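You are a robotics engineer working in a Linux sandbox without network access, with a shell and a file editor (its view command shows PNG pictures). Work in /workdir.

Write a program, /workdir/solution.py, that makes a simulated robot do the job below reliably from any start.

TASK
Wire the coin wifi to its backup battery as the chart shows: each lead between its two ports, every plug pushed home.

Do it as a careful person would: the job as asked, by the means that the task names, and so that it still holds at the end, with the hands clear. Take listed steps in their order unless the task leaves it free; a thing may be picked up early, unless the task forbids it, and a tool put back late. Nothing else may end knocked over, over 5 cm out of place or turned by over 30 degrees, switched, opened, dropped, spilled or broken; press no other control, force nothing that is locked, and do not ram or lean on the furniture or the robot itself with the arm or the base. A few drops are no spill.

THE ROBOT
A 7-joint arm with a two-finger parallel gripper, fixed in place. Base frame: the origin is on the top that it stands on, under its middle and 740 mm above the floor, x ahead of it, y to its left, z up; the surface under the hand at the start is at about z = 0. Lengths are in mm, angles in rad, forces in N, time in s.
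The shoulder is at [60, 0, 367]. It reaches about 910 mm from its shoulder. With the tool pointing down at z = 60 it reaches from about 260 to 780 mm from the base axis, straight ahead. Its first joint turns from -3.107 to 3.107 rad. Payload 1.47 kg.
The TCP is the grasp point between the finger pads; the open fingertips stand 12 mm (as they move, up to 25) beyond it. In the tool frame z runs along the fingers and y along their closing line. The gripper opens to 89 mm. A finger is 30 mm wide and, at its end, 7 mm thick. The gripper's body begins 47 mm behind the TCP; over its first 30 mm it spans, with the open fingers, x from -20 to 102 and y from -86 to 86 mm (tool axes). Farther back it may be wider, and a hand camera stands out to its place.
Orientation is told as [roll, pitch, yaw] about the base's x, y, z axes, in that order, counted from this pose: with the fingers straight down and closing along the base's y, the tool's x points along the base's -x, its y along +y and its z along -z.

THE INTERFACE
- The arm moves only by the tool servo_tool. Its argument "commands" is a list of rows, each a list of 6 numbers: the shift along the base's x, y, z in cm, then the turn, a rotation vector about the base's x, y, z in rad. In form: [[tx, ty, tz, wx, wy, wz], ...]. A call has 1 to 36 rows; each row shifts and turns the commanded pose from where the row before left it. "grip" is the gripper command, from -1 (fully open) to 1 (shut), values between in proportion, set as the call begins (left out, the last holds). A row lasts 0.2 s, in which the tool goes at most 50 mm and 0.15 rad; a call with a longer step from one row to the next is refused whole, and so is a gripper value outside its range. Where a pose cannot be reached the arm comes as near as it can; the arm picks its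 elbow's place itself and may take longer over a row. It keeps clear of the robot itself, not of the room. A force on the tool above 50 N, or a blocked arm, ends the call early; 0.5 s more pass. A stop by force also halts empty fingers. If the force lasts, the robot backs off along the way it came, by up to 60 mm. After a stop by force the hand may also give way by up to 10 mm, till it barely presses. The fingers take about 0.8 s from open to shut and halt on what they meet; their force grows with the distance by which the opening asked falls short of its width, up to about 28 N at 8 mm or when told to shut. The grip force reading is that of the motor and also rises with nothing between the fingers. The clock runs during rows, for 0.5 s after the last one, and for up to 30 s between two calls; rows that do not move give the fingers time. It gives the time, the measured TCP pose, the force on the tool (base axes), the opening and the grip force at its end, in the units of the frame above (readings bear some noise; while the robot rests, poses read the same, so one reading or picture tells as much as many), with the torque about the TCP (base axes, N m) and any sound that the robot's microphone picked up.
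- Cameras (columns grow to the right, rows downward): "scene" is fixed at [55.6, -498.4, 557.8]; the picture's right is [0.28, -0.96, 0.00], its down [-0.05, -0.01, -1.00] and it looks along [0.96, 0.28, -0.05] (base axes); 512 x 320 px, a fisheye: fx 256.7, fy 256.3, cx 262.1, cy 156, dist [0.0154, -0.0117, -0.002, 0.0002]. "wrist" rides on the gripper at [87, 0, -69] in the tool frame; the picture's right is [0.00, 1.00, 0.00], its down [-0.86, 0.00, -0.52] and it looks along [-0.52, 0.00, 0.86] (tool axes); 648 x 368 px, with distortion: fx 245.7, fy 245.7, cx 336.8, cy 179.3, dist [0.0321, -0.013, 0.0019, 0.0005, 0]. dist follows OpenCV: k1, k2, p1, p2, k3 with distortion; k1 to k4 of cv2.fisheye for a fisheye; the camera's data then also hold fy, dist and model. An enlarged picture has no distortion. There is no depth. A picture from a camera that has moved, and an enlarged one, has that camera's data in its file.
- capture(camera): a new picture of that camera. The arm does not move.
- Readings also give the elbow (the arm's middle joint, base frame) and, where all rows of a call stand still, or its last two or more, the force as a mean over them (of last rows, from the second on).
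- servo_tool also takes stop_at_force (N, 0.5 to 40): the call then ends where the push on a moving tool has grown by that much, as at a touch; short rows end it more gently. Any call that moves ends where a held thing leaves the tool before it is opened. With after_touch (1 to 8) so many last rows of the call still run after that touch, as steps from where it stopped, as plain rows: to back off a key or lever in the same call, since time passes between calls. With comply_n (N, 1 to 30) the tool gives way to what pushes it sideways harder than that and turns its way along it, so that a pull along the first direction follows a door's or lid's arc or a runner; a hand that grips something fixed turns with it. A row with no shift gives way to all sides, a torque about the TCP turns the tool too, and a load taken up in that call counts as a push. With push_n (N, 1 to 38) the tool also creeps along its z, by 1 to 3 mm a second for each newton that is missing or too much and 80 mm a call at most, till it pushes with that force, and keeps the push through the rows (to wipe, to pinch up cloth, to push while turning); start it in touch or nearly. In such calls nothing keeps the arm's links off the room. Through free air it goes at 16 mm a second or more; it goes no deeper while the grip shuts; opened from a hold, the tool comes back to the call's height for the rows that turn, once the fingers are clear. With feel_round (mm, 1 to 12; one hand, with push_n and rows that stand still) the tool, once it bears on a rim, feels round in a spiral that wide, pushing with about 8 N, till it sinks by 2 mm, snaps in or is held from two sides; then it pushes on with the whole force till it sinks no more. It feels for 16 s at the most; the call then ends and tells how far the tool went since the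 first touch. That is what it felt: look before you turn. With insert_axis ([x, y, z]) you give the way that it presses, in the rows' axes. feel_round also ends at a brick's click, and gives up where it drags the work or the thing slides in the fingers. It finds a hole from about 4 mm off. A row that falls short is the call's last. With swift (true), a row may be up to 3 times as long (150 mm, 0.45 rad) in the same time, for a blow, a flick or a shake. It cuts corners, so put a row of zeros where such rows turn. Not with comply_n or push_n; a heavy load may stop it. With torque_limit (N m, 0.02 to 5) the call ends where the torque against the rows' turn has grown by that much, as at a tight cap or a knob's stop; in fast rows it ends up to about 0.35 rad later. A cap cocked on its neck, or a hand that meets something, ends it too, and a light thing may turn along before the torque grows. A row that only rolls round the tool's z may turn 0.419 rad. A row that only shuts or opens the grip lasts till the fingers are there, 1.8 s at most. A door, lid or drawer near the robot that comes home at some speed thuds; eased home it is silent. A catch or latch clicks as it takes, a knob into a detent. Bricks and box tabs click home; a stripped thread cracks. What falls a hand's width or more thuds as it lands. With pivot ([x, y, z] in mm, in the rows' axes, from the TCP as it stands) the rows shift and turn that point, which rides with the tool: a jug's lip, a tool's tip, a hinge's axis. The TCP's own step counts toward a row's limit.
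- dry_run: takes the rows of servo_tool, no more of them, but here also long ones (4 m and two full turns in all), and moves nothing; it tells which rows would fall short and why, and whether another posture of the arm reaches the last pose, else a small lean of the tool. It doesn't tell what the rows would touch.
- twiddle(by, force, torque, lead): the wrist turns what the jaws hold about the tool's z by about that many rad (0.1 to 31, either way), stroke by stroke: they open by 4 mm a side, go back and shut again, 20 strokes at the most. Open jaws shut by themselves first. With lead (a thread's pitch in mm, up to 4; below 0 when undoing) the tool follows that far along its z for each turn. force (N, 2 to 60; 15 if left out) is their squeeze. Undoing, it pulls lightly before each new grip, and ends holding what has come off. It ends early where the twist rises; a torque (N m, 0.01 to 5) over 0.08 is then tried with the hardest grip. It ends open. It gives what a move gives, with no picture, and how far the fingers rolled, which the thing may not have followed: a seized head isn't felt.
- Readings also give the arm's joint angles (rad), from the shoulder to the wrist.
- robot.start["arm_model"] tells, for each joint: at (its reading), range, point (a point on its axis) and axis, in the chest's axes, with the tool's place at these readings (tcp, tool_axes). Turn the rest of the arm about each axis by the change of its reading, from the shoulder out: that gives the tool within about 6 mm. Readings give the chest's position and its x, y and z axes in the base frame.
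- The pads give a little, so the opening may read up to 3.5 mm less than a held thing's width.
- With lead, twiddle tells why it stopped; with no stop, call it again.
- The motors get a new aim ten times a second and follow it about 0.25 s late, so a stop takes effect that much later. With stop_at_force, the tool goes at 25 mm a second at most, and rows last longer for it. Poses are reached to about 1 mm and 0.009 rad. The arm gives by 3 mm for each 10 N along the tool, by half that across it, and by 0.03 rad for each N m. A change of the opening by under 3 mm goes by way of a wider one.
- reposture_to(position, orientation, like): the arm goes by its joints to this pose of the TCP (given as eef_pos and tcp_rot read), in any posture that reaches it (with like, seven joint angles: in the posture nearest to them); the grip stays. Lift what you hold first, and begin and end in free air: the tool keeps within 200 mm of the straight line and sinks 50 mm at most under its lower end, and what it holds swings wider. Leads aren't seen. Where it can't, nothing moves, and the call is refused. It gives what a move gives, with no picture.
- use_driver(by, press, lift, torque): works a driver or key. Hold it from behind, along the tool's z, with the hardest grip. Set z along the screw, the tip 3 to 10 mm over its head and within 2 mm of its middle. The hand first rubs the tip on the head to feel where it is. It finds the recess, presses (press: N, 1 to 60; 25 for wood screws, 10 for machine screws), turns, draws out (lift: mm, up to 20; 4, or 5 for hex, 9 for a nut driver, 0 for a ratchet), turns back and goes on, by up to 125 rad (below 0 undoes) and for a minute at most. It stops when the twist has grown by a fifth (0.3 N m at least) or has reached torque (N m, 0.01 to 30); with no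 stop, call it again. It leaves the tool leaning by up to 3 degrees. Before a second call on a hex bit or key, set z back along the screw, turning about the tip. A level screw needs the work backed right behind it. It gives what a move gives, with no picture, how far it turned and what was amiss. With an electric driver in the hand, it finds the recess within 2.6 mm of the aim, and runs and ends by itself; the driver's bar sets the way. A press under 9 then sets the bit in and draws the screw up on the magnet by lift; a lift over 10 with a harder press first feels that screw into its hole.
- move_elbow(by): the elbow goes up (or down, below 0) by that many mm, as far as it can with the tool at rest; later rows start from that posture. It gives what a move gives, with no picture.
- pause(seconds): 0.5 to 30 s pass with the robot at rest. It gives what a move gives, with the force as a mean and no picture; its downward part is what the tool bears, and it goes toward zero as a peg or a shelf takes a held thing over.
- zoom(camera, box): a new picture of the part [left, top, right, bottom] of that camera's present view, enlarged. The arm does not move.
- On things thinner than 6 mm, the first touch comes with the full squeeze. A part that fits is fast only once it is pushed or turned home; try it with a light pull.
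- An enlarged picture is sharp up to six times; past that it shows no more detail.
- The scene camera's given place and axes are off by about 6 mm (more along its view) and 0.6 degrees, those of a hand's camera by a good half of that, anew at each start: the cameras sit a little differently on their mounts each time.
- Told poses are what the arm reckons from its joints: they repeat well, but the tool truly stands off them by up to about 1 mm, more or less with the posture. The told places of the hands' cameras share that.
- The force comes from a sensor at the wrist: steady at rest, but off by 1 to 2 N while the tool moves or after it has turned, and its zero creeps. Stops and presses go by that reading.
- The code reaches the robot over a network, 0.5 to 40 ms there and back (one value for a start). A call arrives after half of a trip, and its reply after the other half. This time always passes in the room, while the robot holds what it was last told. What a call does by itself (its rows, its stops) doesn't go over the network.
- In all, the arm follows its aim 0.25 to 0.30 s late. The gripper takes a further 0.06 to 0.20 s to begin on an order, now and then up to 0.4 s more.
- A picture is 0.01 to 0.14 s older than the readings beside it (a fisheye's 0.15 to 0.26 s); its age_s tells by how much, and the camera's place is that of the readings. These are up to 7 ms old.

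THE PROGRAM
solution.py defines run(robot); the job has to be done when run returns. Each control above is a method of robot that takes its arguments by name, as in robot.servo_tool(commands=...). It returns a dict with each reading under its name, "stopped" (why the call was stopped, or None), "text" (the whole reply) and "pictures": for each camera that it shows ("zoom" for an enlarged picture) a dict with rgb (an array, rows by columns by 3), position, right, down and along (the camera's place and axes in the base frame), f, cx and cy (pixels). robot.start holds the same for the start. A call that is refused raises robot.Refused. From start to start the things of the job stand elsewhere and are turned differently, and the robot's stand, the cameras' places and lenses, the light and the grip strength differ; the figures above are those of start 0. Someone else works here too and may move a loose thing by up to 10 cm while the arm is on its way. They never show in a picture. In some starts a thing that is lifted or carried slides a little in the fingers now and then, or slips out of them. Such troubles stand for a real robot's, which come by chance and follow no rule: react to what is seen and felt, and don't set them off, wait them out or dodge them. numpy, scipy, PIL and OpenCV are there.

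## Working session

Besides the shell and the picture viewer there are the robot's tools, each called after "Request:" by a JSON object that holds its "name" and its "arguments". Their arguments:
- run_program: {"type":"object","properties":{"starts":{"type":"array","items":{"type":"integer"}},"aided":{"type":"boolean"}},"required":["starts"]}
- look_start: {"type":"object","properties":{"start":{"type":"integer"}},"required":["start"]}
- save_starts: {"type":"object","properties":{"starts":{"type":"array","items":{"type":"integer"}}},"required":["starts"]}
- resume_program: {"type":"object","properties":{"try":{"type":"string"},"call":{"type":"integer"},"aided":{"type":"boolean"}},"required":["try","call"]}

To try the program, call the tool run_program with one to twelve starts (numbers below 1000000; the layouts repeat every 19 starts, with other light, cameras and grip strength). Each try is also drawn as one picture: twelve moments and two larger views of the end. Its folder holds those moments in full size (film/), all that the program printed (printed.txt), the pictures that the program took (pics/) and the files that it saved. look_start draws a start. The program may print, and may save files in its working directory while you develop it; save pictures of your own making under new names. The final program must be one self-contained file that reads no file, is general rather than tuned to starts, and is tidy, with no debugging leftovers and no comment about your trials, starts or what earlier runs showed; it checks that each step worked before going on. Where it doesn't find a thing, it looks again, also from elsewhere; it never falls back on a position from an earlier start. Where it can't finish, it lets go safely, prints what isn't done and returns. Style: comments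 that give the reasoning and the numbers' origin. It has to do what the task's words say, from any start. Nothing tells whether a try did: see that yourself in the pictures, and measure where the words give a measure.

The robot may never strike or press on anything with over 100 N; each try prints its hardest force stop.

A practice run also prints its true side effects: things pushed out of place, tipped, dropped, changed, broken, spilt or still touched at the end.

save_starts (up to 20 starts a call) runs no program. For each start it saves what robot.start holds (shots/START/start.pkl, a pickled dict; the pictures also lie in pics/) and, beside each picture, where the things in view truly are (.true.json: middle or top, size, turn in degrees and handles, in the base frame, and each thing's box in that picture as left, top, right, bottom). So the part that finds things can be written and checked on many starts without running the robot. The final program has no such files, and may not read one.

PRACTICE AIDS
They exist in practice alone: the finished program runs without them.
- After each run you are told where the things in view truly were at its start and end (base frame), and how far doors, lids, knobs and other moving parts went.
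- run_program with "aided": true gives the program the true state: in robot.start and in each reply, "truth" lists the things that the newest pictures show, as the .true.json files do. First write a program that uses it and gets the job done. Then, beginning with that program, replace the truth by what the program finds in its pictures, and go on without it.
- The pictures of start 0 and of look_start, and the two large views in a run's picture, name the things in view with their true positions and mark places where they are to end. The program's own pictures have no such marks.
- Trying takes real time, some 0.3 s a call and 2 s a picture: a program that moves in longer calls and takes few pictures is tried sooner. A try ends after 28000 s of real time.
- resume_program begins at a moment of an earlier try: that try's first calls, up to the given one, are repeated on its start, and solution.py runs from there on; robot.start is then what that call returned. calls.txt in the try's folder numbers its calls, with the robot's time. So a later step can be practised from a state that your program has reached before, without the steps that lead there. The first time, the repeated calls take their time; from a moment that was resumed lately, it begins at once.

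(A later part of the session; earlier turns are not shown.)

Request:
{"name": "run_program", "arguments": {"starts": [11400,11401,11402,11403,11404,11405,11406,11407,11408,11409,11410,11411]}}

```text
start 11400: the program ran to its end; ended at 411 s after 285 calls; force stops 0; side effects: none; picture: runs/051_start11400/film.png
truly, at the start (base frame, mm): red lead middle [374.0, 11.0, 5.0]; red plug middle [498.0, -135.0, 7.0], turned 25.0 degrees; yellow lead middle [547.0, -99.0, 3.0]; yellow plug middle [396.0, 23.0, 8.0], turned 51.0 degrees; yellow plug middle [697.0, -221.0, 8.0], turned 51.0 degrees; blue lead middle [477.0, -118.0, 2.0]; blue plug middle [229.0, 85.0, 7.0], turned 49.0 degrees; blue plug middle [726.0, -323.0, 7.0], turned 51.0 degrees
truly, at the end (base frame, mm): red lead middle [313.0, 77.0, 24.0]; red plug middle [351.0, 181.0, 50.0], turned -45.0 degrees; red plug middle [439.0, 92.0, 50.0], turned 135.0 degrees; yellow lead middle [494.0, -99.0, 24.0]; yellow plug middle [518.0, 16.0, 50.0], turned -45.0 degrees; yellow plug middle [611.0, -78.0, 50.0], turned 135.0 degrees; blue lead middle [389.0, -13.0, 21.0]; blue plug middle [280.0, 251.0, 50.0], turned -45.0 degrees; blue plug middle [657.0, -125.0, 50.0], turned 135.0 degrees; wiring chart middle [556.0, 294.0, 175.0], turned -45.0 degrees
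All six plugs are home.

start 11401: the program ran to its end; ended at 525 s after 336 calls; force stops 0; side effects: none; picture: runs/051_start11401/film.png
truly, at the start (base frame, mm): red lead middle [626.0, 308.0, 4.0]; red plug middle [825.0, 277.0, 7.0], turned -95.0 degrees; red plug middle [436.0, 370.0, 11.0], turned -115.0 degrees; yellow lead middle [392.0, 285.0, 3.0]; yellow plug middle [575.0, 349.0, 8.0], turned -68.0 degrees; yellow plug middle [205.0, 234.0, 8.0], turned -76.0 degrees; blue lead middle [417.0, 356.0, 2.0]; blue plug middle [736.0, 392.0, 7.0], turned -84.0 degrees; blue plug middle [97.0, 321.0, 7.0], turned -84.0 degrees
truly, at the end (base frame, mm): red lead middle [693.0, 263.0, 23.0]; red plug middle [730.0, 174.0, 50.0], turned 180.0 degrees; yellow lead middle [437.0, 271.0, 26.0]; yellow plug middle [495.0, 173.0, 50.0], turned 180.0 degrees; yellow plug middle [363.0, 172.0, 50.0], turned 0.0 degrees; blue lead middle [566.0, 283.0, 21.0]; blue plug middle [830.0, 174.0, 50.0], turned -180.0 degrees; blue plug middle [297.0, 174.0, 50.0], turned 0.0 degrees; wiring chart middle [562.0, -78.0, 175.0], turned -180.0 degrees
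All six plugs are home.

start 11402: the program ran to its end; ended at 478 s after 331 calls; force stops 0; side effects: none; picture: runs/051_start11402/film.png
truly, at the start (base frame, mm): red lead middle [482.0, 17.0, 3.0]; red plug middle [349.0, 168.0, 7.0], turned 41.0 degrees; red plug middle [615.0, -135.0, 7.0], turned 41.0 degrees; yellow lead middle [651.0, -214.0, 3.0]; yellow plug middle [507.0, -85.0, 8.0], turned 48.0 degrees; yellow plug middle [795.0, -343.0, 8.0], turned 48.0 degrees; blue lead middle [452.0, -194.0, 2.0]; blue plug middle [228.0, 35.0, 7.0], turned 44.0 degrees; blue plug middle [678.0, -424.0, 7.0], turned 44.0 degrees
truly, at the end (base frame, mm): red lead middle [386.0, 0.0, 24.0]; red plug middle [421.0, 110.0, 50.0], turned -45.0 degrees; red plug middle [510.0, 22.0, 50.0], turned 135.0 degrees; yellow lead middle [560.0, -165.0, 26.0]; yellow plug middle [589.0, -55.0, 50.0], turned -45.0 degrees; blue lead middle [459.0, -83.0, 22.0]; blue plug middle [350.0, 180.0, 51.0], turned -45.0 degrees; wiring chart middle [710.0, 147.0, 175.0], turned -49.0 degrees
All six plugs are home.

start 11403: the program ran to its end; ended at 452 s after 322 calls; force stops 0; side effects: none; picture: runs/051_start11403/film.png
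truly, at the start (base frame, mm): red lead middle [467.0, -43.0, 3.0]; red plug middle [316.0, 90.0, 7.0], turned 49.0 degrees; red plug middle [619.0, -176.0, 7.0], turned 49.0 degrees; yellow lead middle [518.0, -138.0, 3.0]; yellow plug middle [382.0, 0.0, 8.0], turned 45.0 degrees; yellow plug middle [654.0, -275.0, 8.0], turned 45.0 degrees; blue lead middle [446.0, -165.0, 2.0]; blue plug middle [193.0, 33.0, 7.0], turned 52.0 degrees; blue plug middle [700.0, -363.0, 7.0], turned 52.0 degrees; wiring chart middle [613.0, 255.0, 175.0], turned -37.0 degrees
truly, at the end (base frame, mm): red lead middle [350.0, 36.0, 24.0]; red plug middle [386.0, 145.0, 50.0], turned -45.0 degrees; red plug middle [474.0, 57.0, 50.0], turned 135.0 degrees; yellow lead middle [526.0, -131.0, 24.0]; yellow plug middle [553.0, -20.0, 50.0], turned -45.0 degrees; yellow plug middle [647.0, -113.0, 50.0], turned 135.0 degrees; blue lead middle [424.0, -45.0, 25.0]; blue plug middle [315.0, 216.0, 50.0], turned -44.0 degrees; wiring chart middle [613.0, 255.0, 175.0], turned -37.0 degrees
All six plugs are home.

start 11404: the program ran to its end; ended at 481 s after 321 calls; force stops 0; side effects: none; picture: runs/051_start11404/film.png
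truly, at the start (base frame, mm): red lead middle [499.0, -46.0, 4.0]; red plug middle [387.0, 122.0, 7.0], turned 36.0 degrees; red plug middle [588.0, -226.0, 7.0], turned 20.0 degrees; yellow lead middle [553.0, -153.0, 3.0]; yellow plug middle [406.0, -27.0, 8.0], turned 49.0 degrees; yellow plug middle [699.0, -278.0, 8.0], turned 44.0 degrees; blue lead middle [433.0, -145.0, 2.0]; blue plug middle [260.0, 124.0, 7.0], turned 35.0 degrees; blue plug middle [629.0, -403.0, 7.0], turned 35.0 degrees
truly, at the end (base frame, mm): red lead middle [389.0, -4.0, 27.0]; red plug middle [421.0, 110.0, 50.0], turned -45.0 degrees; red plug middle [510.0, 22.0, 50.0], turned 135.0 degrees; yellow lead middle [560.0, -166.0, 24.0]; yellow plug middle [589.0, -55.0, 50.0], turned -45.0 degrees; yellow plug middle [682.0, -148.0, 50.0], turned 135.0 degrees; blue lead middle [458.0, -78.0, 22.0]; blue plug middle [351.0, 181.0, 50.0], turned -45.0 degrees; blue plug middle [727.0, -196.0, 50.0], turned 135.0 degrees
All six plugs are home.

start 11405: the program ran to its end; ended at 549 s after 364 calls; force stops 0; side effects: none; picture: runs/051_start11405/film.png
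truly, at the start (base frame, mm): red lead middle [390.0, 64.0, 3.0]; red plug middle [265.0, 222.0, 7.0], turned 38.0 degrees; red plug middle [513.0, -96.0, 7.0], turned 36.0 degrees; yellow lead middle [490.0, -49.0, 3.0]; yellow plug middle [329.0, 59.0, 8.0], turned 56.0 degrees; yellow plug middle [651.0, -156.0, 8.0], turned 56.0 degrees; blue lead middle [485.0, -177.0, 2.0]; blue plug middle [250.0, 42.0, 7.0], turned 47.0 degrees; blue plug middle [721.0, -396.0, 7.0], turned 47.0 degrees
truly, at the end (base frame, mm): red lead middle [385.0, 2.0, 25.0]; red plug middle [421.0, 110.0, 50.0], turned -45.0 degrees; red plug middle [510.0, 22.0, 50.0], turned 135.0 degrees; yellow lead middle [560.0, -166.0, 25.0]; yellow plug middle [589.0, -55.0, 50.0], turned -45.0 degrees; yellow plug middle [682.0, -148.0, 50.0], turned 135.0 degrees; blue lead middle [460.0, -80.0, 25.0]; blue plug middle [351.0, 181.0, 50.0], turned -45.0 degrees; blue plug middle [727.0, -197.0, 50.0], turned 136.0 degrees; wiring chart middle [731.0, 187.0, 175.0], turned -54.0 degrees
All six plugs are home.

start 11406: the program ran to its end; ended at 495 s after 365 calls; force stops 0; side effects: none; picture: runs/051_start11406/film.png
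truly, at the start (base frame, mm): red lead middle [210.0, -387.0, 3.0]; red plug middle [173.0, -189.0, 7.0], turned 11.0 degrees; red plug middle [247.0, -585.0, 7.0], turned 10.0 degrees; yellow lead middle [199.0, -567.0, 4.0]; yellow plug middle [258.0, -383.0, 8.0], turned -19.0 degrees; yellow plug middle [143.0, -752.0, 8.0], turned -17.0 degrees; blue lead middle [98.0, -360.0, 2.0]; blue plug middle [155.0, -44.0, 7.0], turned -10.0 degrees; blue plug middle [41.0, -677.0, 7.0], turned -10.0 degrees
truly, at the end (base frame, mm): red lead middle [174.0, -280.0, 22.0]; red plug middle [276.0, -220.0, 50.0], turned -90.0 degrees; red plug middle [276.0, -345.0, 50.0], turned 90.0 degrees; yellow lead middle [179.0, -518.0, 24.0]; yellow plug middle [277.0, -455.0, 50.0], turned -90.0 degrees; yellow plug middle [277.0, -587.0, 50.0], turned 90.0 degrees; blue lead middle [165.0, -384.0, 20.0]; blue plug middle [276.0, -120.0, 50.0], turned -90.0 degrees; blue plug middle [276.0, -653.0, 50.0], turned 90.0 degrees; wiring chart middle [531.0, -404.0, 175.0], turned -94.0 degrees
Trying another way: a move was refused: it found no way there; nothing moved
Trying another way: a move was refused: it found no way there; nothing moved
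All six plugs are home.

start 11407: the program ran to its end; ended at 667 s after 451 calls; force stops 0; side effects: none; picture: runs/051_start11407/film.png
truly, at the start (base frame, mm): red lead middle [154.0, -451.0, 4.0]; red plug middle [167.0, -249.0, 7.0], turned -2.0 degrees; red plug middle [142.0, -652.0, 7.0], turned -2.0 degrees; yellow lead middle [155.0, -577.0, 4.0]; yellow plug middle [194.0, -399.0, 8.0], turned -28.0 degrees; yellow plug middle [145.0, -764.0, 8.0], turned -11.0 degrees; blue lead middle [205.0, -370.0, 2.0]; blue plug middle [166.0, -51.0, 7.0], turned 7.0 degrees; blue plug middle [245.0, -690.0, 7.0], turned 7.0 degrees; wiring chart middle [557.0, -384.0, 175.0], turned -81.0 degrees
truly, at the end (base frame, mm): red lead middle [177.0, -329.0, 24.0]; red plug middle [275.0, -270.0, 49.0], turned -91.0 degrees; red plug middle [276.0, -395.0, 50.0], turned 90.0 degrees; yellow lead middle [180.0, -561.0, 24.0]; yellow plug middle [277.0, -505.0, 50.0], turned -90.0 degrees; blue lead middle [167.0, -417.0, 22.0]; blue plug middle [276.0, -170.0, 50.0], turned -90.0 degrees; wiring chart middle [557.0, -384.0, 175.0], turned -81.0 degrees
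Trying another way: a move was refused: it found no way there; nothing moved
All six plugs are home.

start 11408: the program ran to its end; ended at 654 s after 419 calls; force stops 0; side effects: none; picture: runs/051_start11408/film.png
truly, at the start (base frame, mm): red lead middle [344.0, 276.0, 3.0]; red plug middle [156.0, 348.0, 7.0], turned 71.0 degrees; red plug middle [536.0, 213.0, 7.0], turned 72.0 degrees; yellow lead middle [524.0, 328.0, 3.0]; yellow plug middle [335.0, 292.0, 8.0], turned 100.0 degrees; yellow plug middle [713.0, 365.0, 8.0], turned 101.0 degrees; blue lead middle [278.0, 215.0, 2.0]; blue plug middle [-41.0, 256.0, 7.0], turned 83.0 degrees; blue plug middle [597.0, 175.0, 7.0], turned 83.0 degrees; wiring chart middle [399.0, 584.0, 175.0], turned 3.0 degrees
truly, at the end (base frame, mm): red lead middle [318.0, 286.0, 27.0]; red plug middle [221.0, 375.0, 50.0], turned 3.0 degrees; red plug middle [345.0, 376.0, 50.0], turned -180.0 degrees; yellow lead middle [517.0, 280.0, 27.0]; yellow plug middle [455.0, 378.0, 50.0], turned 0.0 degrees; yellow plug middle [587.0, 378.0, 51.0], turned -180.0 degrees; blue lead middle [384.0, 267.0, 17.0]; blue plug middle [120.0, 376.0, 49.0], turned 0.0 degrees; wiring chart middle [399.0, 584.0, 175.0], turned 3.0 degrees
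All six plugs are home.

start 11409: the program ran to its end; ended at 444 s after 311 calls; force stops 0; side effects: none; picture: runs/051_start11409/film.png
truly, at the start (base frame, mm): red lead middle [352.0, -21.0, 3.0]; red plug middle [199.0, 111.0, 7.0], turned 49.0 degrees; red plug middle [504.0, -153.0, 7.0], turned 49.0 degrees; yellow lead middle [498.0, -111.0, 3.0]; yellow plug middle [376.0, 39.0, 8.0], turned 39.0 degrees; yellow plug middle [621.0, -260.0, 8.0], turned 39.0 degrees; blue lead middle [528.0, -62.0, 2.0]; blue plug middle [325.0, 187.0, 7.0], turned 39.0 degrees; blue plug middle [730.0, -312.0, 7.0], turned 39.0 degrees
truly, at the end (base frame, mm): red lead middle [315.0, 73.0, 23.0]; red plug middle [350.0, 181.0, 50.0], turned -45.0 degrees; red plug middle [439.0, 92.0, 50.0], turned 135.0 degrees; yellow lead middle [488.0, -93.0, 24.0]; yellow plug middle [518.0, 16.0, 50.0], turned -45.0 degrees; yellow plug middle [611.0, -78.0, 49.0], turned 135.0 degrees; blue lead middle [396.0, -2.0, 19.0]; blue plug middle [280.0, 251.0, 50.0], turned -45.0 degrees; wiring chart middle [551.0, 289.0, 175.0], turned -41.0 degrees
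All six plugs are home.

start 11410: the program ran to its end; ended at 590 s after 402 calls; force stops 0; side effects: none; picture: runs/051_start11410/film.png
truly, at the start (base frame, mm): red lead middle [397.0, -57.0, 3.0]; red plug middle [253.0, 84.0, 7.0], turned 46.0 degrees; red plug middle [527.0, -209.0, 7.0], turned 34.0 degrees; yellow lead middle [510.0, -159.0, 3.0]; yellow plug middle [354.0, -54.0, 8.0], turned 46.0 degrees; yellow plug middle [679.0, -248.0, 8.0], turned 59.0 degrees; blue lead middle [337.0, -70.0, 2.0]; blue plug middle [152.0, 196.0, 7.0], turned 41.0 degrees; blue plug middle [570.0, -293.0, 7.0], turned 41.0 degrees; wiring chart middle [692.0, 84.0, 175.0], turned -46.0 degrees
truly, at the end (base frame, mm): red lead middle [350.0, -34.0, 26.0]; red plug middle [386.0, 75.0, 50.0], turned -45.0 degrees; red plug middle [474.0, -14.0, 50.0], turned 135.0 degrees; yellow lead middle [528.0, -204.0, 24.0]; yellow plug middle [553.0, -90.0, 50.0], turned -45.0 degrees; yellow plug middle [647.0, -184.0, 49.0], turned 135.0 degrees; blue lead middle [424.0, -119.0, 18.0]; blue plug middle [315.0, 145.0, 50.0], turned -45.0 degrees; blue plug middle [692.0, -232.0, 50.0], turned 135.0 degrees; wiring chart middle [692.0, 84.0, 175.0], turned -46.0 degrees
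All six plugs are home.

start 11411: the program ran to its end; ended at 460 s after 318 calls; force stops 0; side effects: none; picture: runs/051_start11411/film.png
truly, at the start (base frame, mm): red lead middle [444.0, -132.0, 3.0]; red plug middle [333.0, 36.0, 7.0], turned 33.0 degrees; red plug middle [555.0, -301.0, 7.0], turned 32.0 degrees; yellow lead middle [569.0, -283.0, 3.0]; yellow plug middle [405.0, -179.0, 8.0], turned 58.0 degrees; yellow plug middle [732.0, -387.0, 8.0], turned 58.0 degrees; blue lead middle [408.0, -218.0, 2.0]; blue plug middle [229.0, 48.0, 7.0], turned 34.0 degrees; blue plug middle [589.0, -485.0, 7.0], turned 34.0 degrees
truly, at the end (base frame, mm): red lead middle [385.0, -70.0, 25.0]; red plug middle [421.0, 39.0, 50.0], turned -45.0 degrees; red plug middle [510.0, -49.0, 50.0], turned 135.0 degrees; yellow lead middle [561.0, -237.0, 24.0]; yellow plug middle [589.0, -126.0, 50.0], turned -45.0 degrees; yellow plug middle [682.0, -219.0, 50.0], turned 135.0 degrees; blue lead middle [461.0, -150.0, 21.0]; blue plug middle [350.0, 110.0, 50.0], turned -45.0 degrees; blue plug middle [727.0, -267.0, 50.0], turned 135.0 degrees; wiring chart middle [739.0, 47.0, 175.0], turned -34.0 degrees
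All six plugs are home.
```

View /workdir/runs/051_start11402/film.png

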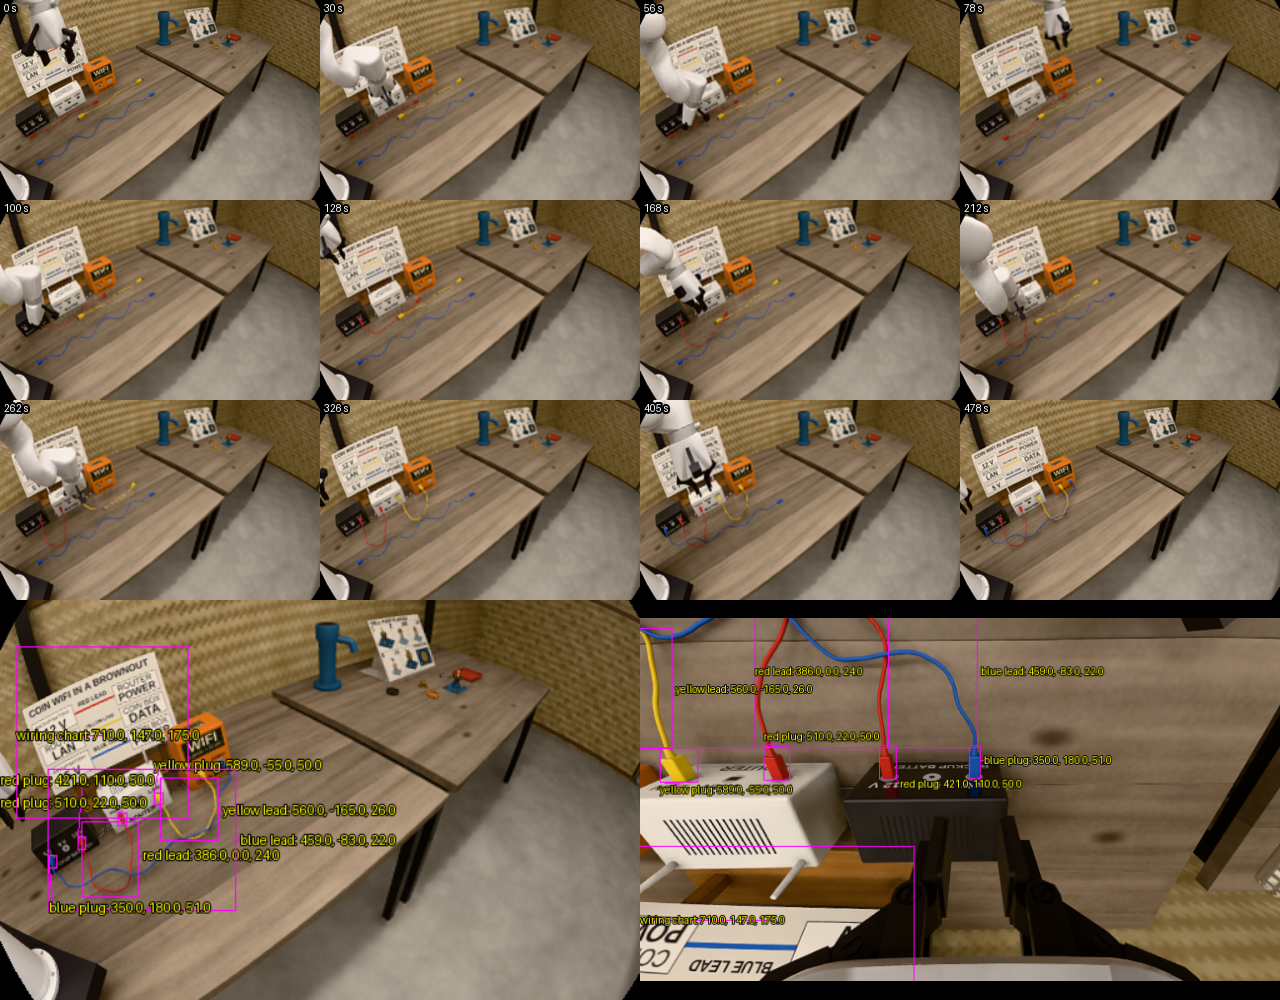

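```bash
cd /workdir/w; ls ../runs/051_start11402/pics | tail -8; cat > last6.py <<'E'
import sys,glob,cv2,numpy as np
rows=[]
for r in sys.argv[2:]:
    d=f'/workdir/runs/{sys.argv[1]}_start{r}'
    P=sorted(p for p in glob.glob(d+'/pics/*') if not p.endswith('json'))[-7:]
    ims=[cv2.resize(cv2.imread(p)[:,90:-90],(234,184),interpolation=cv2.INTER_AREA) for p in P]
    row=np.hstack(ims); cv2.putText(row,r,(3,16),0,0.6,(0,255,0),2); rows.append(row)
cv2.imwrite('/workdir/w/m.jpg',np.vstack(rows),[cv2.IMWRITE_JPEG_QUALITY,90])
E
python3 last6.py 051 11401 11402 11403 11407 11408 11409
```

```text
364_zoom.json
364_zoom.png
367_zoom.json
367_zoom.png
371_zoom.json
371_zoom.png
374_zoom.json
374_zoom.png
```

View /workdir/w/m.jpg

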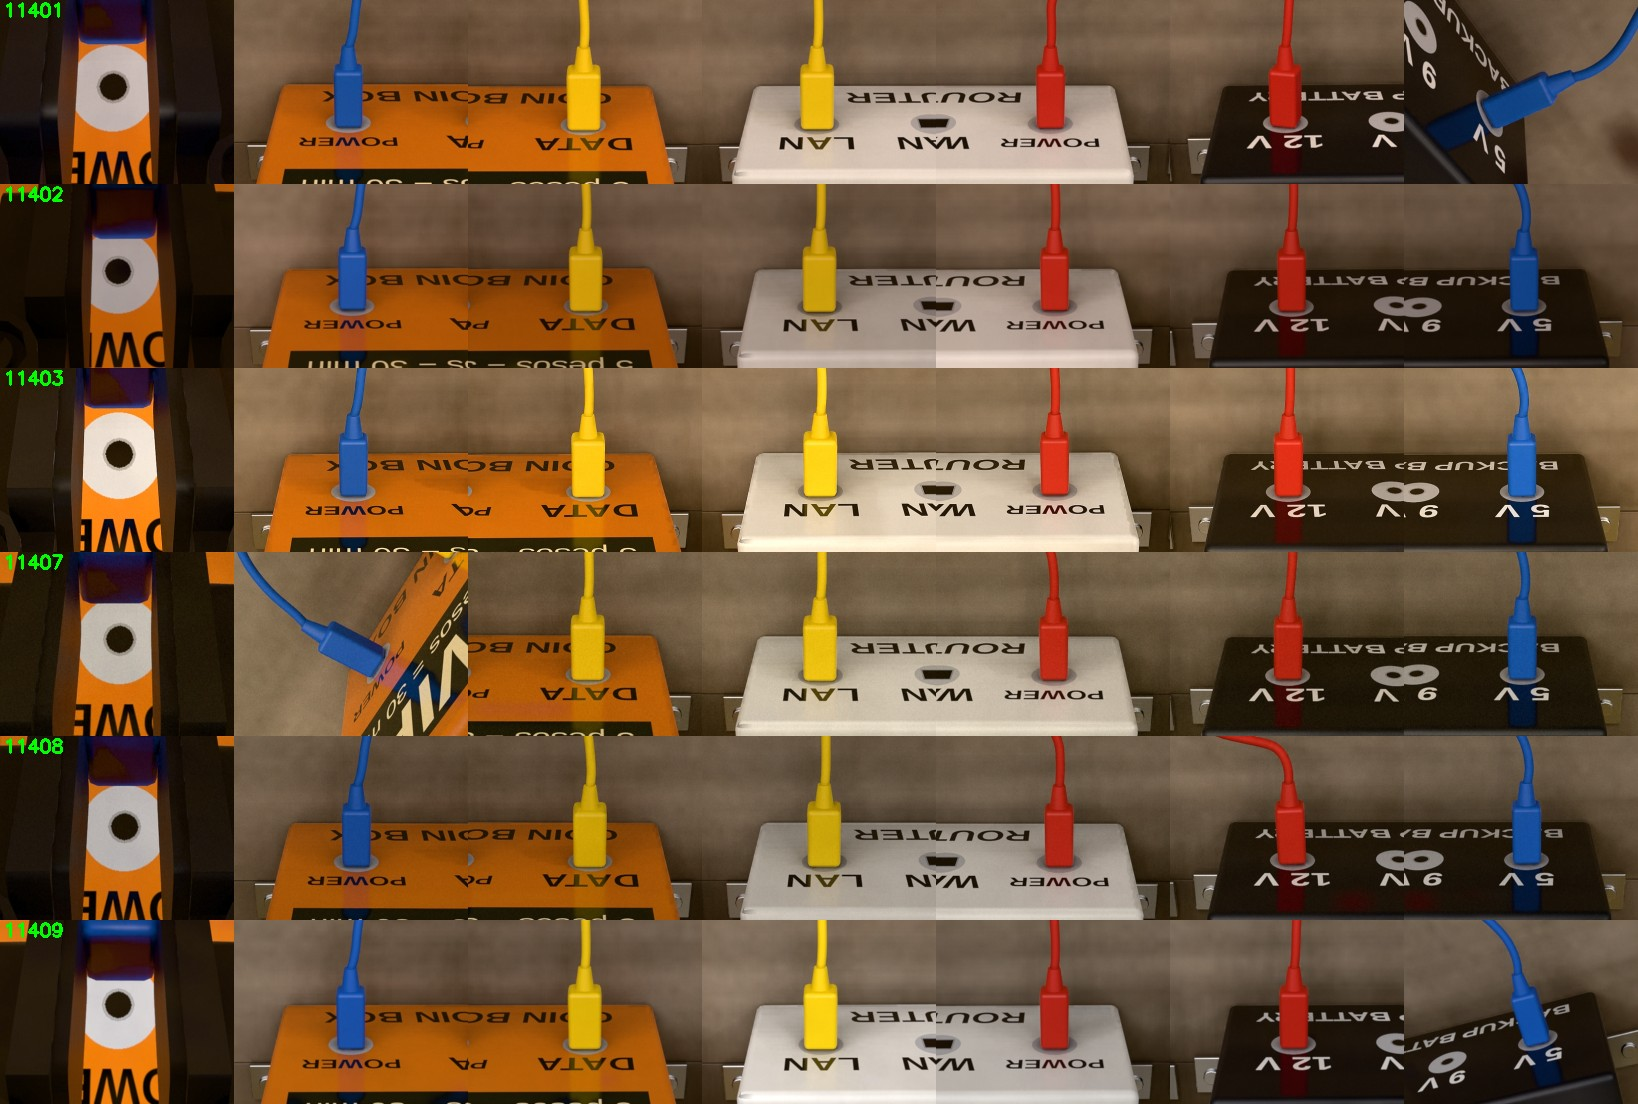

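Request:
{"name": "run_program", "arguments": {"starts": [11412,11413,11414,11415,11416,11417,11418,11420,11425,11426,11427,11432]}}

```text
start 11412: the program ran to its end; ended at 423 s after 304 calls; force stops 0; side effects: none; picture: runs/052_start11412/film.png
truly, at the start (base frame, mm): red lead middle [481.0, -139.0, 3.0]; red plug middle [318.0, -19.0, 7.0], turned 55.0 degrees; red plug middle [643.0, -261.0, 7.0], turned 53.0 degrees; yellow lead middle [572.0, -266.0, 3.0]; yellow plug middle [420.0, -146.0, 8.0], turned 54.0 degrees; yellow plug middle [711.0, -399.0, 8.0], turned 45.0 degrees; blue lead middle [441.0, -238.0, 2.0]; blue plug middle [266.0, 32.0, 7.0], turned 33.0 degrees; blue plug middle [615.0, -508.0, 7.0], turned 33.0 degrees; wiring chart middle [769.0, 77.0, 175.0], turned -46.0 degrees
truly, at the end (base frame, mm): red lead middle [385.0, -69.0, 25.0]; red plug middle [421.0, 39.0, 50.0], turned -45.0 degrees; red plug middle [510.0, -49.0, 50.0], turned 135.0 degrees; yellow lead middle [564.0, -239.0, 24.0]; yellow plug middle [589.0, -126.0, 50.0], turned -45.0 degrees; blue lead middle [462.0, -154.0, 18.0]; blue plug middle [351.0, 110.0, 50.0], turned -45.0 degrees; wiring chart middle [769.0, 77.0, 175.0], turned -46.0 degrees
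All six plugs are home.

start 11413: the program ran to its end; ended at 578 s after 387 calls; force stops 0; side effects: none; picture: runs/052_start11413/film.png
truly, at the start (base frame, mm): red lead middle [388.0, -76.0, 3.0]; red plug middle [261.0, 81.0, 7.0], turned 39.0 degrees; red plug middle [516.0, -232.0, 7.0], turned 39.0 degrees; yellow lead middle [485.0, -262.0, 3.0]; yellow plug middle [336.0, -138.0, 8.0], turned 50.0 degrees; yellow plug middle [634.0, -386.0, 8.0], turned 50.0 degrees; blue lead middle [440.0, -255.0, 4.0]; blue plug middle [201.0, -11.0, 7.0], turned 54.0 degrees; blue plug middle [719.0, -393.0, 7.0], turned 54.0 degrees
truly, at the end (base frame, mm): red lead middle [353.0, -110.0, 25.0]; red plug middle [386.0, 4.0, 50.0], turned -45.0 degrees; red plug middle [474.0, -84.0, 50.0], turned 135.0 degrees; yellow lead middle [526.0, -273.0, 26.0]; yellow plug middle [553.0, -161.0, 50.0], turned -45.0 degrees; yellow plug middle [647.0, -254.0, 50.0], turned 135.0 degrees; blue lead middle [431.0, -201.0, 16.0]; blue plug middle [315.0, 74.0, 49.0], turned -45.0 degrees; blue plug middle [692.0, -302.0, 50.0], turned 136.0 degrees; wiring chart middle [661.0, 97.0, 175.0], turned -50.0 degrees
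blue lead to coin box POWER: the fingers missed the wire
All six plugs are home.

start 11414: the program ran to its end; ended at 638 s after 399 calls; force stops 0; side effects: none; picture: runs/052_start11414/film.png
truly, at the start (base frame, mm): red lead middle [430.0, -50.0, 3.0]; red plug middle [320.0, 120.0, 7.0], turned 35.0 degrees; red plug middle [541.0, -219.0, 8.0], turned 37.0 degrees; yellow lead middle [563.0, -211.0, 3.0]; yellow plug middle [405.0, -100.0, 8.0], turned 55.0 degrees; yellow plug middle [722.0, -322.0, 8.0], turned 55.0 degrees; blue lead middle [462.0, -239.0, 2.0]; blue plug middle [297.0, 37.0, 7.0], turned 33.0 degrees; blue plug middle [648.0, -502.0, 7.0], turned 33.0 degrees
truly, at the end (base frame, mm): red lead middle [421.0, -104.0, 26.0]; red plug middle [457.0, 4.0, 50.0], turned -45.0 degrees; red plug middle [545.0, -85.0, 50.0], turned 136.0 degrees; yellow lead middle [594.0, -269.0, 27.0]; yellow plug middle [623.0, -161.0, 50.0], turned -48.0 degrees; yellow plug middle [717.0, -255.0, 50.0], turned 135.0 degrees; blue lead middle [493.0, -188.0, 22.0]; blue plug middle [386.0, 75.0, 50.0], turned -45.0 degrees
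All six plugs are home.

start 11415: the program ran to its end; ended at 545 s after 354 calls; force stops 0; side effects: none; picture: runs/052_start11415/film.png
truly, at the start (base frame, mm): red lead middle [394.0, 27.0, 3.0]; red plug middle [271.0, 187.0, 7.0], turned 37.0 degrees; red plug middle [522.0, -129.0, 7.0], turned 48.0 degrees; yellow lead middle [568.0, -205.0, 3.0]; yellow plug middle [451.0, -51.0, 12.0], turned 44.0 degrees; yellow plug middle [680.0, -363.0, 8.0], turned 35.0 degrees; blue lead middle [526.0, -189.0, 3.0]; blue plug middle [390.0, 110.0, 7.0], turned 34.0 degrees; blue plug middle [749.0, -424.0, 7.0], turned 34.0 degrees; wiring chart middle [788.0, 126.0, 175.0], turned -52.0 degrees
truly, at the end (base frame, mm): red lead middle [390.0, -2.0, 26.0]; red plug middle [421.0, 110.0, 50.0], turned -45.0 degrees; red plug middle [509.0, 21.0, 49.0], turned 135.0 degrees; yellow lead middle [560.0, -165.0, 25.0]; yellow plug middle [589.0, -55.0, 50.0], turned -45.0 degrees; yellow plug middle [682.0, -149.0, 50.0], turned 135.0 degrees; blue lead middle [461.0, -87.0, 19.0]; blue plug middle [351.0, 180.0, 50.0], turned -44.0 degrees; blue plug middle [727.0, -196.0, 50.0], turned 135.0 degrees
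All six plugs are home.

start 11416: the program ran to its end; ended at 472 s after 326 calls; force stops 0; side effects: none; picture: runs/052_start11416/film.png
truly, at the start (base frame, mm): red lead middle [601.0, 236.0, 3.0]; red plug middle [801.0, 212.0, 7.0], turned -97.0 degrees; red plug middle [401.0, 260.0, 7.0], turned -97.0 degrees; yellow lead middle [435.0, 296.0, 5.0]; yellow plug middle [627.0, 274.0, 8.0], turned -95.0 degrees; yellow plug middle [245.0, 328.0, 8.0], turned -99.0 degrees; blue lead middle [424.0, 330.0, 3.0]; blue plug middle [742.0, 285.0, 7.0], turned -98.0 degrees; blue plug middle [105.0, 377.0, 7.0], turned -98.0 degrees
truly, at the end (base frame, mm): red lead middle [678.0, 276.0, 26.0]; red plug middle [730.0, 174.0, 50.0], turned -180.0 degrees; red plug middle [605.0, 175.0, 51.0], turned 1.0 degrees; yellow lead middle [445.0, 269.0, 26.0]; yellow plug middle [495.0, 172.0, 50.0], turned 180.0 degrees; yellow plug middle [363.0, 172.0, 50.0], turned 0.0 degrees; blue lead middle [559.0, 279.0, 22.0]; blue plug middle [830.0, 174.0, 50.0], turned -179.0 degrees; blue plug middle [297.0, 174.0, 50.0], turned 0.0 degrees; wiring chart middle [469.0, -80.0, 175.0], turned -168.0 degrees
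All six plugs are home.

start 11417: the program ran to its end; ended at 475 s after 313 calls; force stops 0; side effects: none; picture: runs/052_start11417/film.png
truly, at the start (base frame, mm): red lead middle [347.0, 122.0, 3.0]; red plug middle [221.0, 280.0, 7.0], turned 39.0 degrees; red plug middle [473.0, -35.0, 7.0], turned 39.0 degrees; yellow lead middle [517.0, -189.0, 3.0]; yellow plug middle [393.0, -40.0, 8.0], turned 40.0 degrees; yellow plug middle [640.0, -338.0, 8.0], turned 39.0 degrees; blue lead middle [484.0, -192.0, 2.0]; blue plug middle [259.0, 37.0, 7.0], turned 45.0 degrees
truly, at the end (base frame, mm): red lead middle [350.0, 38.0, 25.0]; red plug middle [386.0, 145.0, 50.0], turned -45.0 degrees; red plug middle [474.0, 57.0, 50.0], turned 135.0 degrees; yellow lead middle [525.0, -130.0, 24.0]; yellow plug middle [553.0, -20.0, 50.0], turned -45.0 degrees; blue lead middle [424.0, -45.0, 24.0]; blue plug middle [315.0, 216.0, 50.0], turned -45.0 degrees; wiring chart middle [712.0, 177.0, 175.0], turned -53.0 degrees
All six plugs are home.

start 11418: the program ran to its end; ended at 580 s after 371 calls; force stops 0; side effects: none; picture: runs/052_start11418/film.png
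truly, at the start (base frame, mm): red lead middle [439.0, 37.0, 3.0]; red plug middle [277.0, 156.0, 7.0], turned 52.0 degrees; red plug middle [607.0, -74.0, 7.0], turned 57.0 degrees; yellow lead middle [611.0, -98.0, 3.0]; yellow plug middle [481.0, 43.0, 8.0], turned 35.0 degrees; yellow plug middle [754.0, -228.0, 8.0], turned 48.0 degrees; blue lead middle [447.0, -173.0, 2.0]; blue plug middle [206.0, 40.0, 7.0], turned 49.0 degrees; blue plug middle [688.0, -387.0, 7.0], turned 49.0 degrees; wiring chart middle [690.0, 208.0, 175.0], turned -60.0 degrees
truly, at the end (base frame, mm): red lead middle [329.0, 62.0, 22.0]; red plug middle [351.0, 181.0, 50.0], turned -45.0 degrees; red plug middle [439.0, 92.0, 50.0], turned 135.0 degrees; yellow lead middle [494.0, -99.0, 24.0]; yellow plug middle [518.0, 16.0, 50.0], turned -45.0 degrees; yellow plug middle [611.0, -78.0, 50.0], turned 135.0 degrees; blue lead middle [389.0, -13.0, 21.0]; blue plug middle [280.0, 251.0, 50.0], turned -44.0 degrees; wiring chart middle [690.0, 208.0, 175.0], turned -60.0 degrees
All six plugs are home.

start 11420: the program ran to its end; ended at 537 s after 339 calls; force stops 0; side effects: none; picture: runs/052_start11420/film.png
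truly, at the start (base frame, mm): red lead middle [626.0, 308.0, 4.0]; red plug middle [825.0, 277.0, 7.0], turned -95.0 degrees; red plug middle [436.0, 369.0, 11.0], turned -115.0 degrees; yellow lead middle [392.0, 285.0, 3.0]; yellow plug middle [575.0, 349.0, 8.0], turned -68.0 degrees; yellow plug middle [205.0, 234.0, 8.0], turned -76.0 degrees; blue lead middle [417.0, 356.0, 2.0]; blue plug middle [736.0, 392.0, 7.0], turned -84.0 degrees; blue plug middle [97.0, 321.0, 7.0], turned -84.0 degrees
truly, at the end (base frame, mm): red lead middle [690.0, 266.0, 24.0]; red plug middle [730.0, 174.0, 50.0], turned 180.0 degrees; red plug middle [605.0, 175.0, 51.0], turned 1.0 degrees; yellow lead middle [439.0, 271.0, 27.0]; yellow plug middle [495.0, 173.0, 50.0], turned -180.0 degrees; yellow plug middle [363.0, 173.0, 50.0], turned 0.0 degrees; blue lead middle [569.0, 275.0, 21.0]; blue plug middle [830.0, 174.0, 50.0], turned -179.0 degrees; blue plug middle [297.0, 174.0, 51.0], turned 0.0 degrees; wiring chart middle [562.0, -78.0, 175.0], turned -180.0 degrees
All six plugs are home.

start 11425: the program ran to its end; ended at 517 s after 358 calls; force stops 0; side effects: none; picture: runs/052_start11425/film.png
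truly, at the start (base frame, mm): red lead middle [210.0, -387.0, 3.0]; red plug middle [173.0, -189.0, 7.0], turned 11.0 degrees; yellow lead middle [199.0, -567.0, 4.0]; yellow plug middle [258.0, -383.0, 8.0], turned -19.0 degrees; blue lead middle [98.0, -360.0, 2.0]; blue plug middle [155.0, -44.0, 7.0], turned -10.0 degrees; wiring chart middle [531.0, -404.0, 175.0], turned -94.0 degrees
truly, at the end (base frame, mm): red lead middle [174.0, -279.0, 22.0]; red plug middle [276.0, -220.0, 50.0], turned -90.0 degrees; red plug middle [276.0, -345.0, 50.0], turned 90.0 degrees; yellow lead middle [179.0, -519.0, 24.0]; yellow plug middle [277.0, -455.0, 50.0], turned -90.0 degrees; yellow plug middle [277.0, -587.0, 49.0], turned 90.0 degrees; blue lead middle [166.0, -384.0, 21.0]; blue plug middle [276.0, -120.0, 50.0], turned -90.0 degrees; blue plug middle [276.0, -653.0, 50.0], turned 90.0 degrees; wiring chart middle [531.0, -404.0, 175.0], turned -94.0 degrees
Trying another way: a move was refused: it found no way there; nothing moved
Trying another way: a move was refused: it found no way there; nothing moved
All six plugs are home.

start 11426: the program ran to its end; ended at 925 s after 579 calls; force stops 0; side effects: none; picture: runs/052_start11426/film.png
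truly, at the start (base frame, mm): red lead middle [154.0, -451.0, 4.0]; red plug middle [167.0, -249.0, 7.0], turned -2.0 degrees; red plug middle [142.0, -652.0, 7.0], turned -2.0 degrees; yellow lead middle [155.0, -577.0, 4.0]; yellow plug middle [194.0, -399.0, 8.0], turned -28.0 degrees; yellow plug middle [145.0, -764.0, 8.0], turned -11.0 degrees; blue lead middle [205.0, -370.0, 2.0]; blue plug middle [166.0, -51.0, 7.0], turned 7.0 degrees; blue plug middle [245.0, -690.0, 7.0], turned 7.0 degrees
truly, at the end (base frame, mm): red lead middle [188.0, -309.0, 29.0]; red plug middle [276.0, -270.0, 50.0], turned -90.0 degrees; red plug middle [276.0, -395.0, 50.0], turned 90.0 degrees; yellow lead middle [179.0, -562.0, 24.0]; yellow plug middle [277.0, -505.0, 50.0], turned -90.0 degrees; yellow plug middle [277.0, -637.0, 50.0], turned 90.0 degrees; blue lead middle [209.0, -427.0, 22.0]; blue plug middle [276.0, -170.0, 50.0], turned -90.0 degrees; blue plug middle [276.0, -703.0, 50.0], turned 90.0 degrees; wiring chart middle [557.0, -384.0, 175.0], turned -81.0 degrees
All six plugs are home.

start 11427: the program ran to its end; ended at 632 s after 417 calls; force stops 0; side effects: none; picture: runs/052_start11427/film.png
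truly, at the start (base frame, mm): red lead middle [344.0, 276.0, 3.0]; red plug middle [156.0, 348.0, 7.0], turned 71.0 degrees; red plug middle [537.0, 213.0, 7.0], turned 71.0 degrees; yellow lead middle [524.0, 327.0, 3.0]; yellow plug middle [335.0, 292.0, 8.0], turned 100.0 degrees; yellow plug middle [713.0, 365.0, 8.0], turned 101.0 degrees; blue lead middle [278.0, 215.0, 2.0]; blue plug middle [597.0, 175.0, 7.0], turned 83.0 degrees; wiring chart middle [399.0, 584.0, 175.0], turned 3.0 degrees
truly, at the end (base frame, mm): red lead middle [299.0, 278.0, 26.0]; red plug middle [221.0, 375.0, 50.0], turned 2.0 degrees; red plug middle [345.0, 376.0, 50.0], turned -180.0 degrees; yellow lead middle [514.0, 279.0, 25.0]; yellow plug middle [455.0, 377.0, 50.0], turned 0.0 degrees; yellow plug middle [587.0, 377.0, 50.0], turned -180.0 degrees; blue lead middle [385.0, 269.0, 20.0]; blue plug middle [120.0, 376.0, 50.0], turned 0.0 degrees; blue plug middle [653.0, 376.0, 50.0], turned -180.0 degrees; wiring chart middle [399.0, 584.0, 175.0], turned 3.0 degrees
All six plugs are home.

start 11432: the program ran to its end; ended at 537 s after 358 calls; force stops 0; side effects: none; picture: runs/052_start11432/film.png
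truly, at the start (base frame, mm): red lead middle [388.0, -76.0, 3.0]; red plug middle [261.0, 81.0, 7.0], turned 39.0 degrees; red plug middle [516.0, -232.0, 7.0], turned 39.0 degrees; yellow lead middle [485.0, -262.0, 3.0]; yellow plug middle [336.0, -138.0, 8.0], turned 50.0 degrees; yellow plug middle [634.0, -386.0, 8.0], turned 50.0 degrees; blue lead middle [440.0, -255.0, 4.0]; blue plug middle [201.0, -11.0, 7.0], turned 54.0 degrees; blue plug middle [719.0, -394.0, 7.0], turned 54.0 degrees
truly, at the end (base frame, mm): red lead middle [354.0, -110.0, 26.0]; red plug middle [386.0, 4.0, 50.0], turned -45.0 degrees; red plug middle [474.0, -85.0, 50.0], turned 135.0 degrees; yellow lead middle [526.0, -273.0, 26.0]; yellow plug middle [553.0, -161.0, 50.0], turned -45.0 degrees; blue lead middle [430.0, -200.0, 18.0]; blue plug middle [315.0, 75.0, 50.0], turned -45.0 degrees; wiring chart middle [661.0, 97.0, 175.0], turned -50.0 degrees
All six plugs are home.
```

```bash
cd /workdir/w; python3 last6.py 052 11412 11414 11417 11418 11432 11426; head -3 ../runs/052_start11426/calls.txt; grep -il "thud\|slip\|pop" ../runs/05[12]_*/calls.txt ../runs/05[12]_*/printed.txt; ls ../runs/052_start11426/film
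```

```text
1 1.6 s servo_tool
2 4.6 s reposture_to
3 5.3 s servo_tool
00_0s.png
01_41s.png
02_68s.png
03_114s.png
04_171s.png
05_218s.png
06_306s.png
07_383s.png
08_529s.png
09_726s.png
10_809s.png
11_925s.png
```

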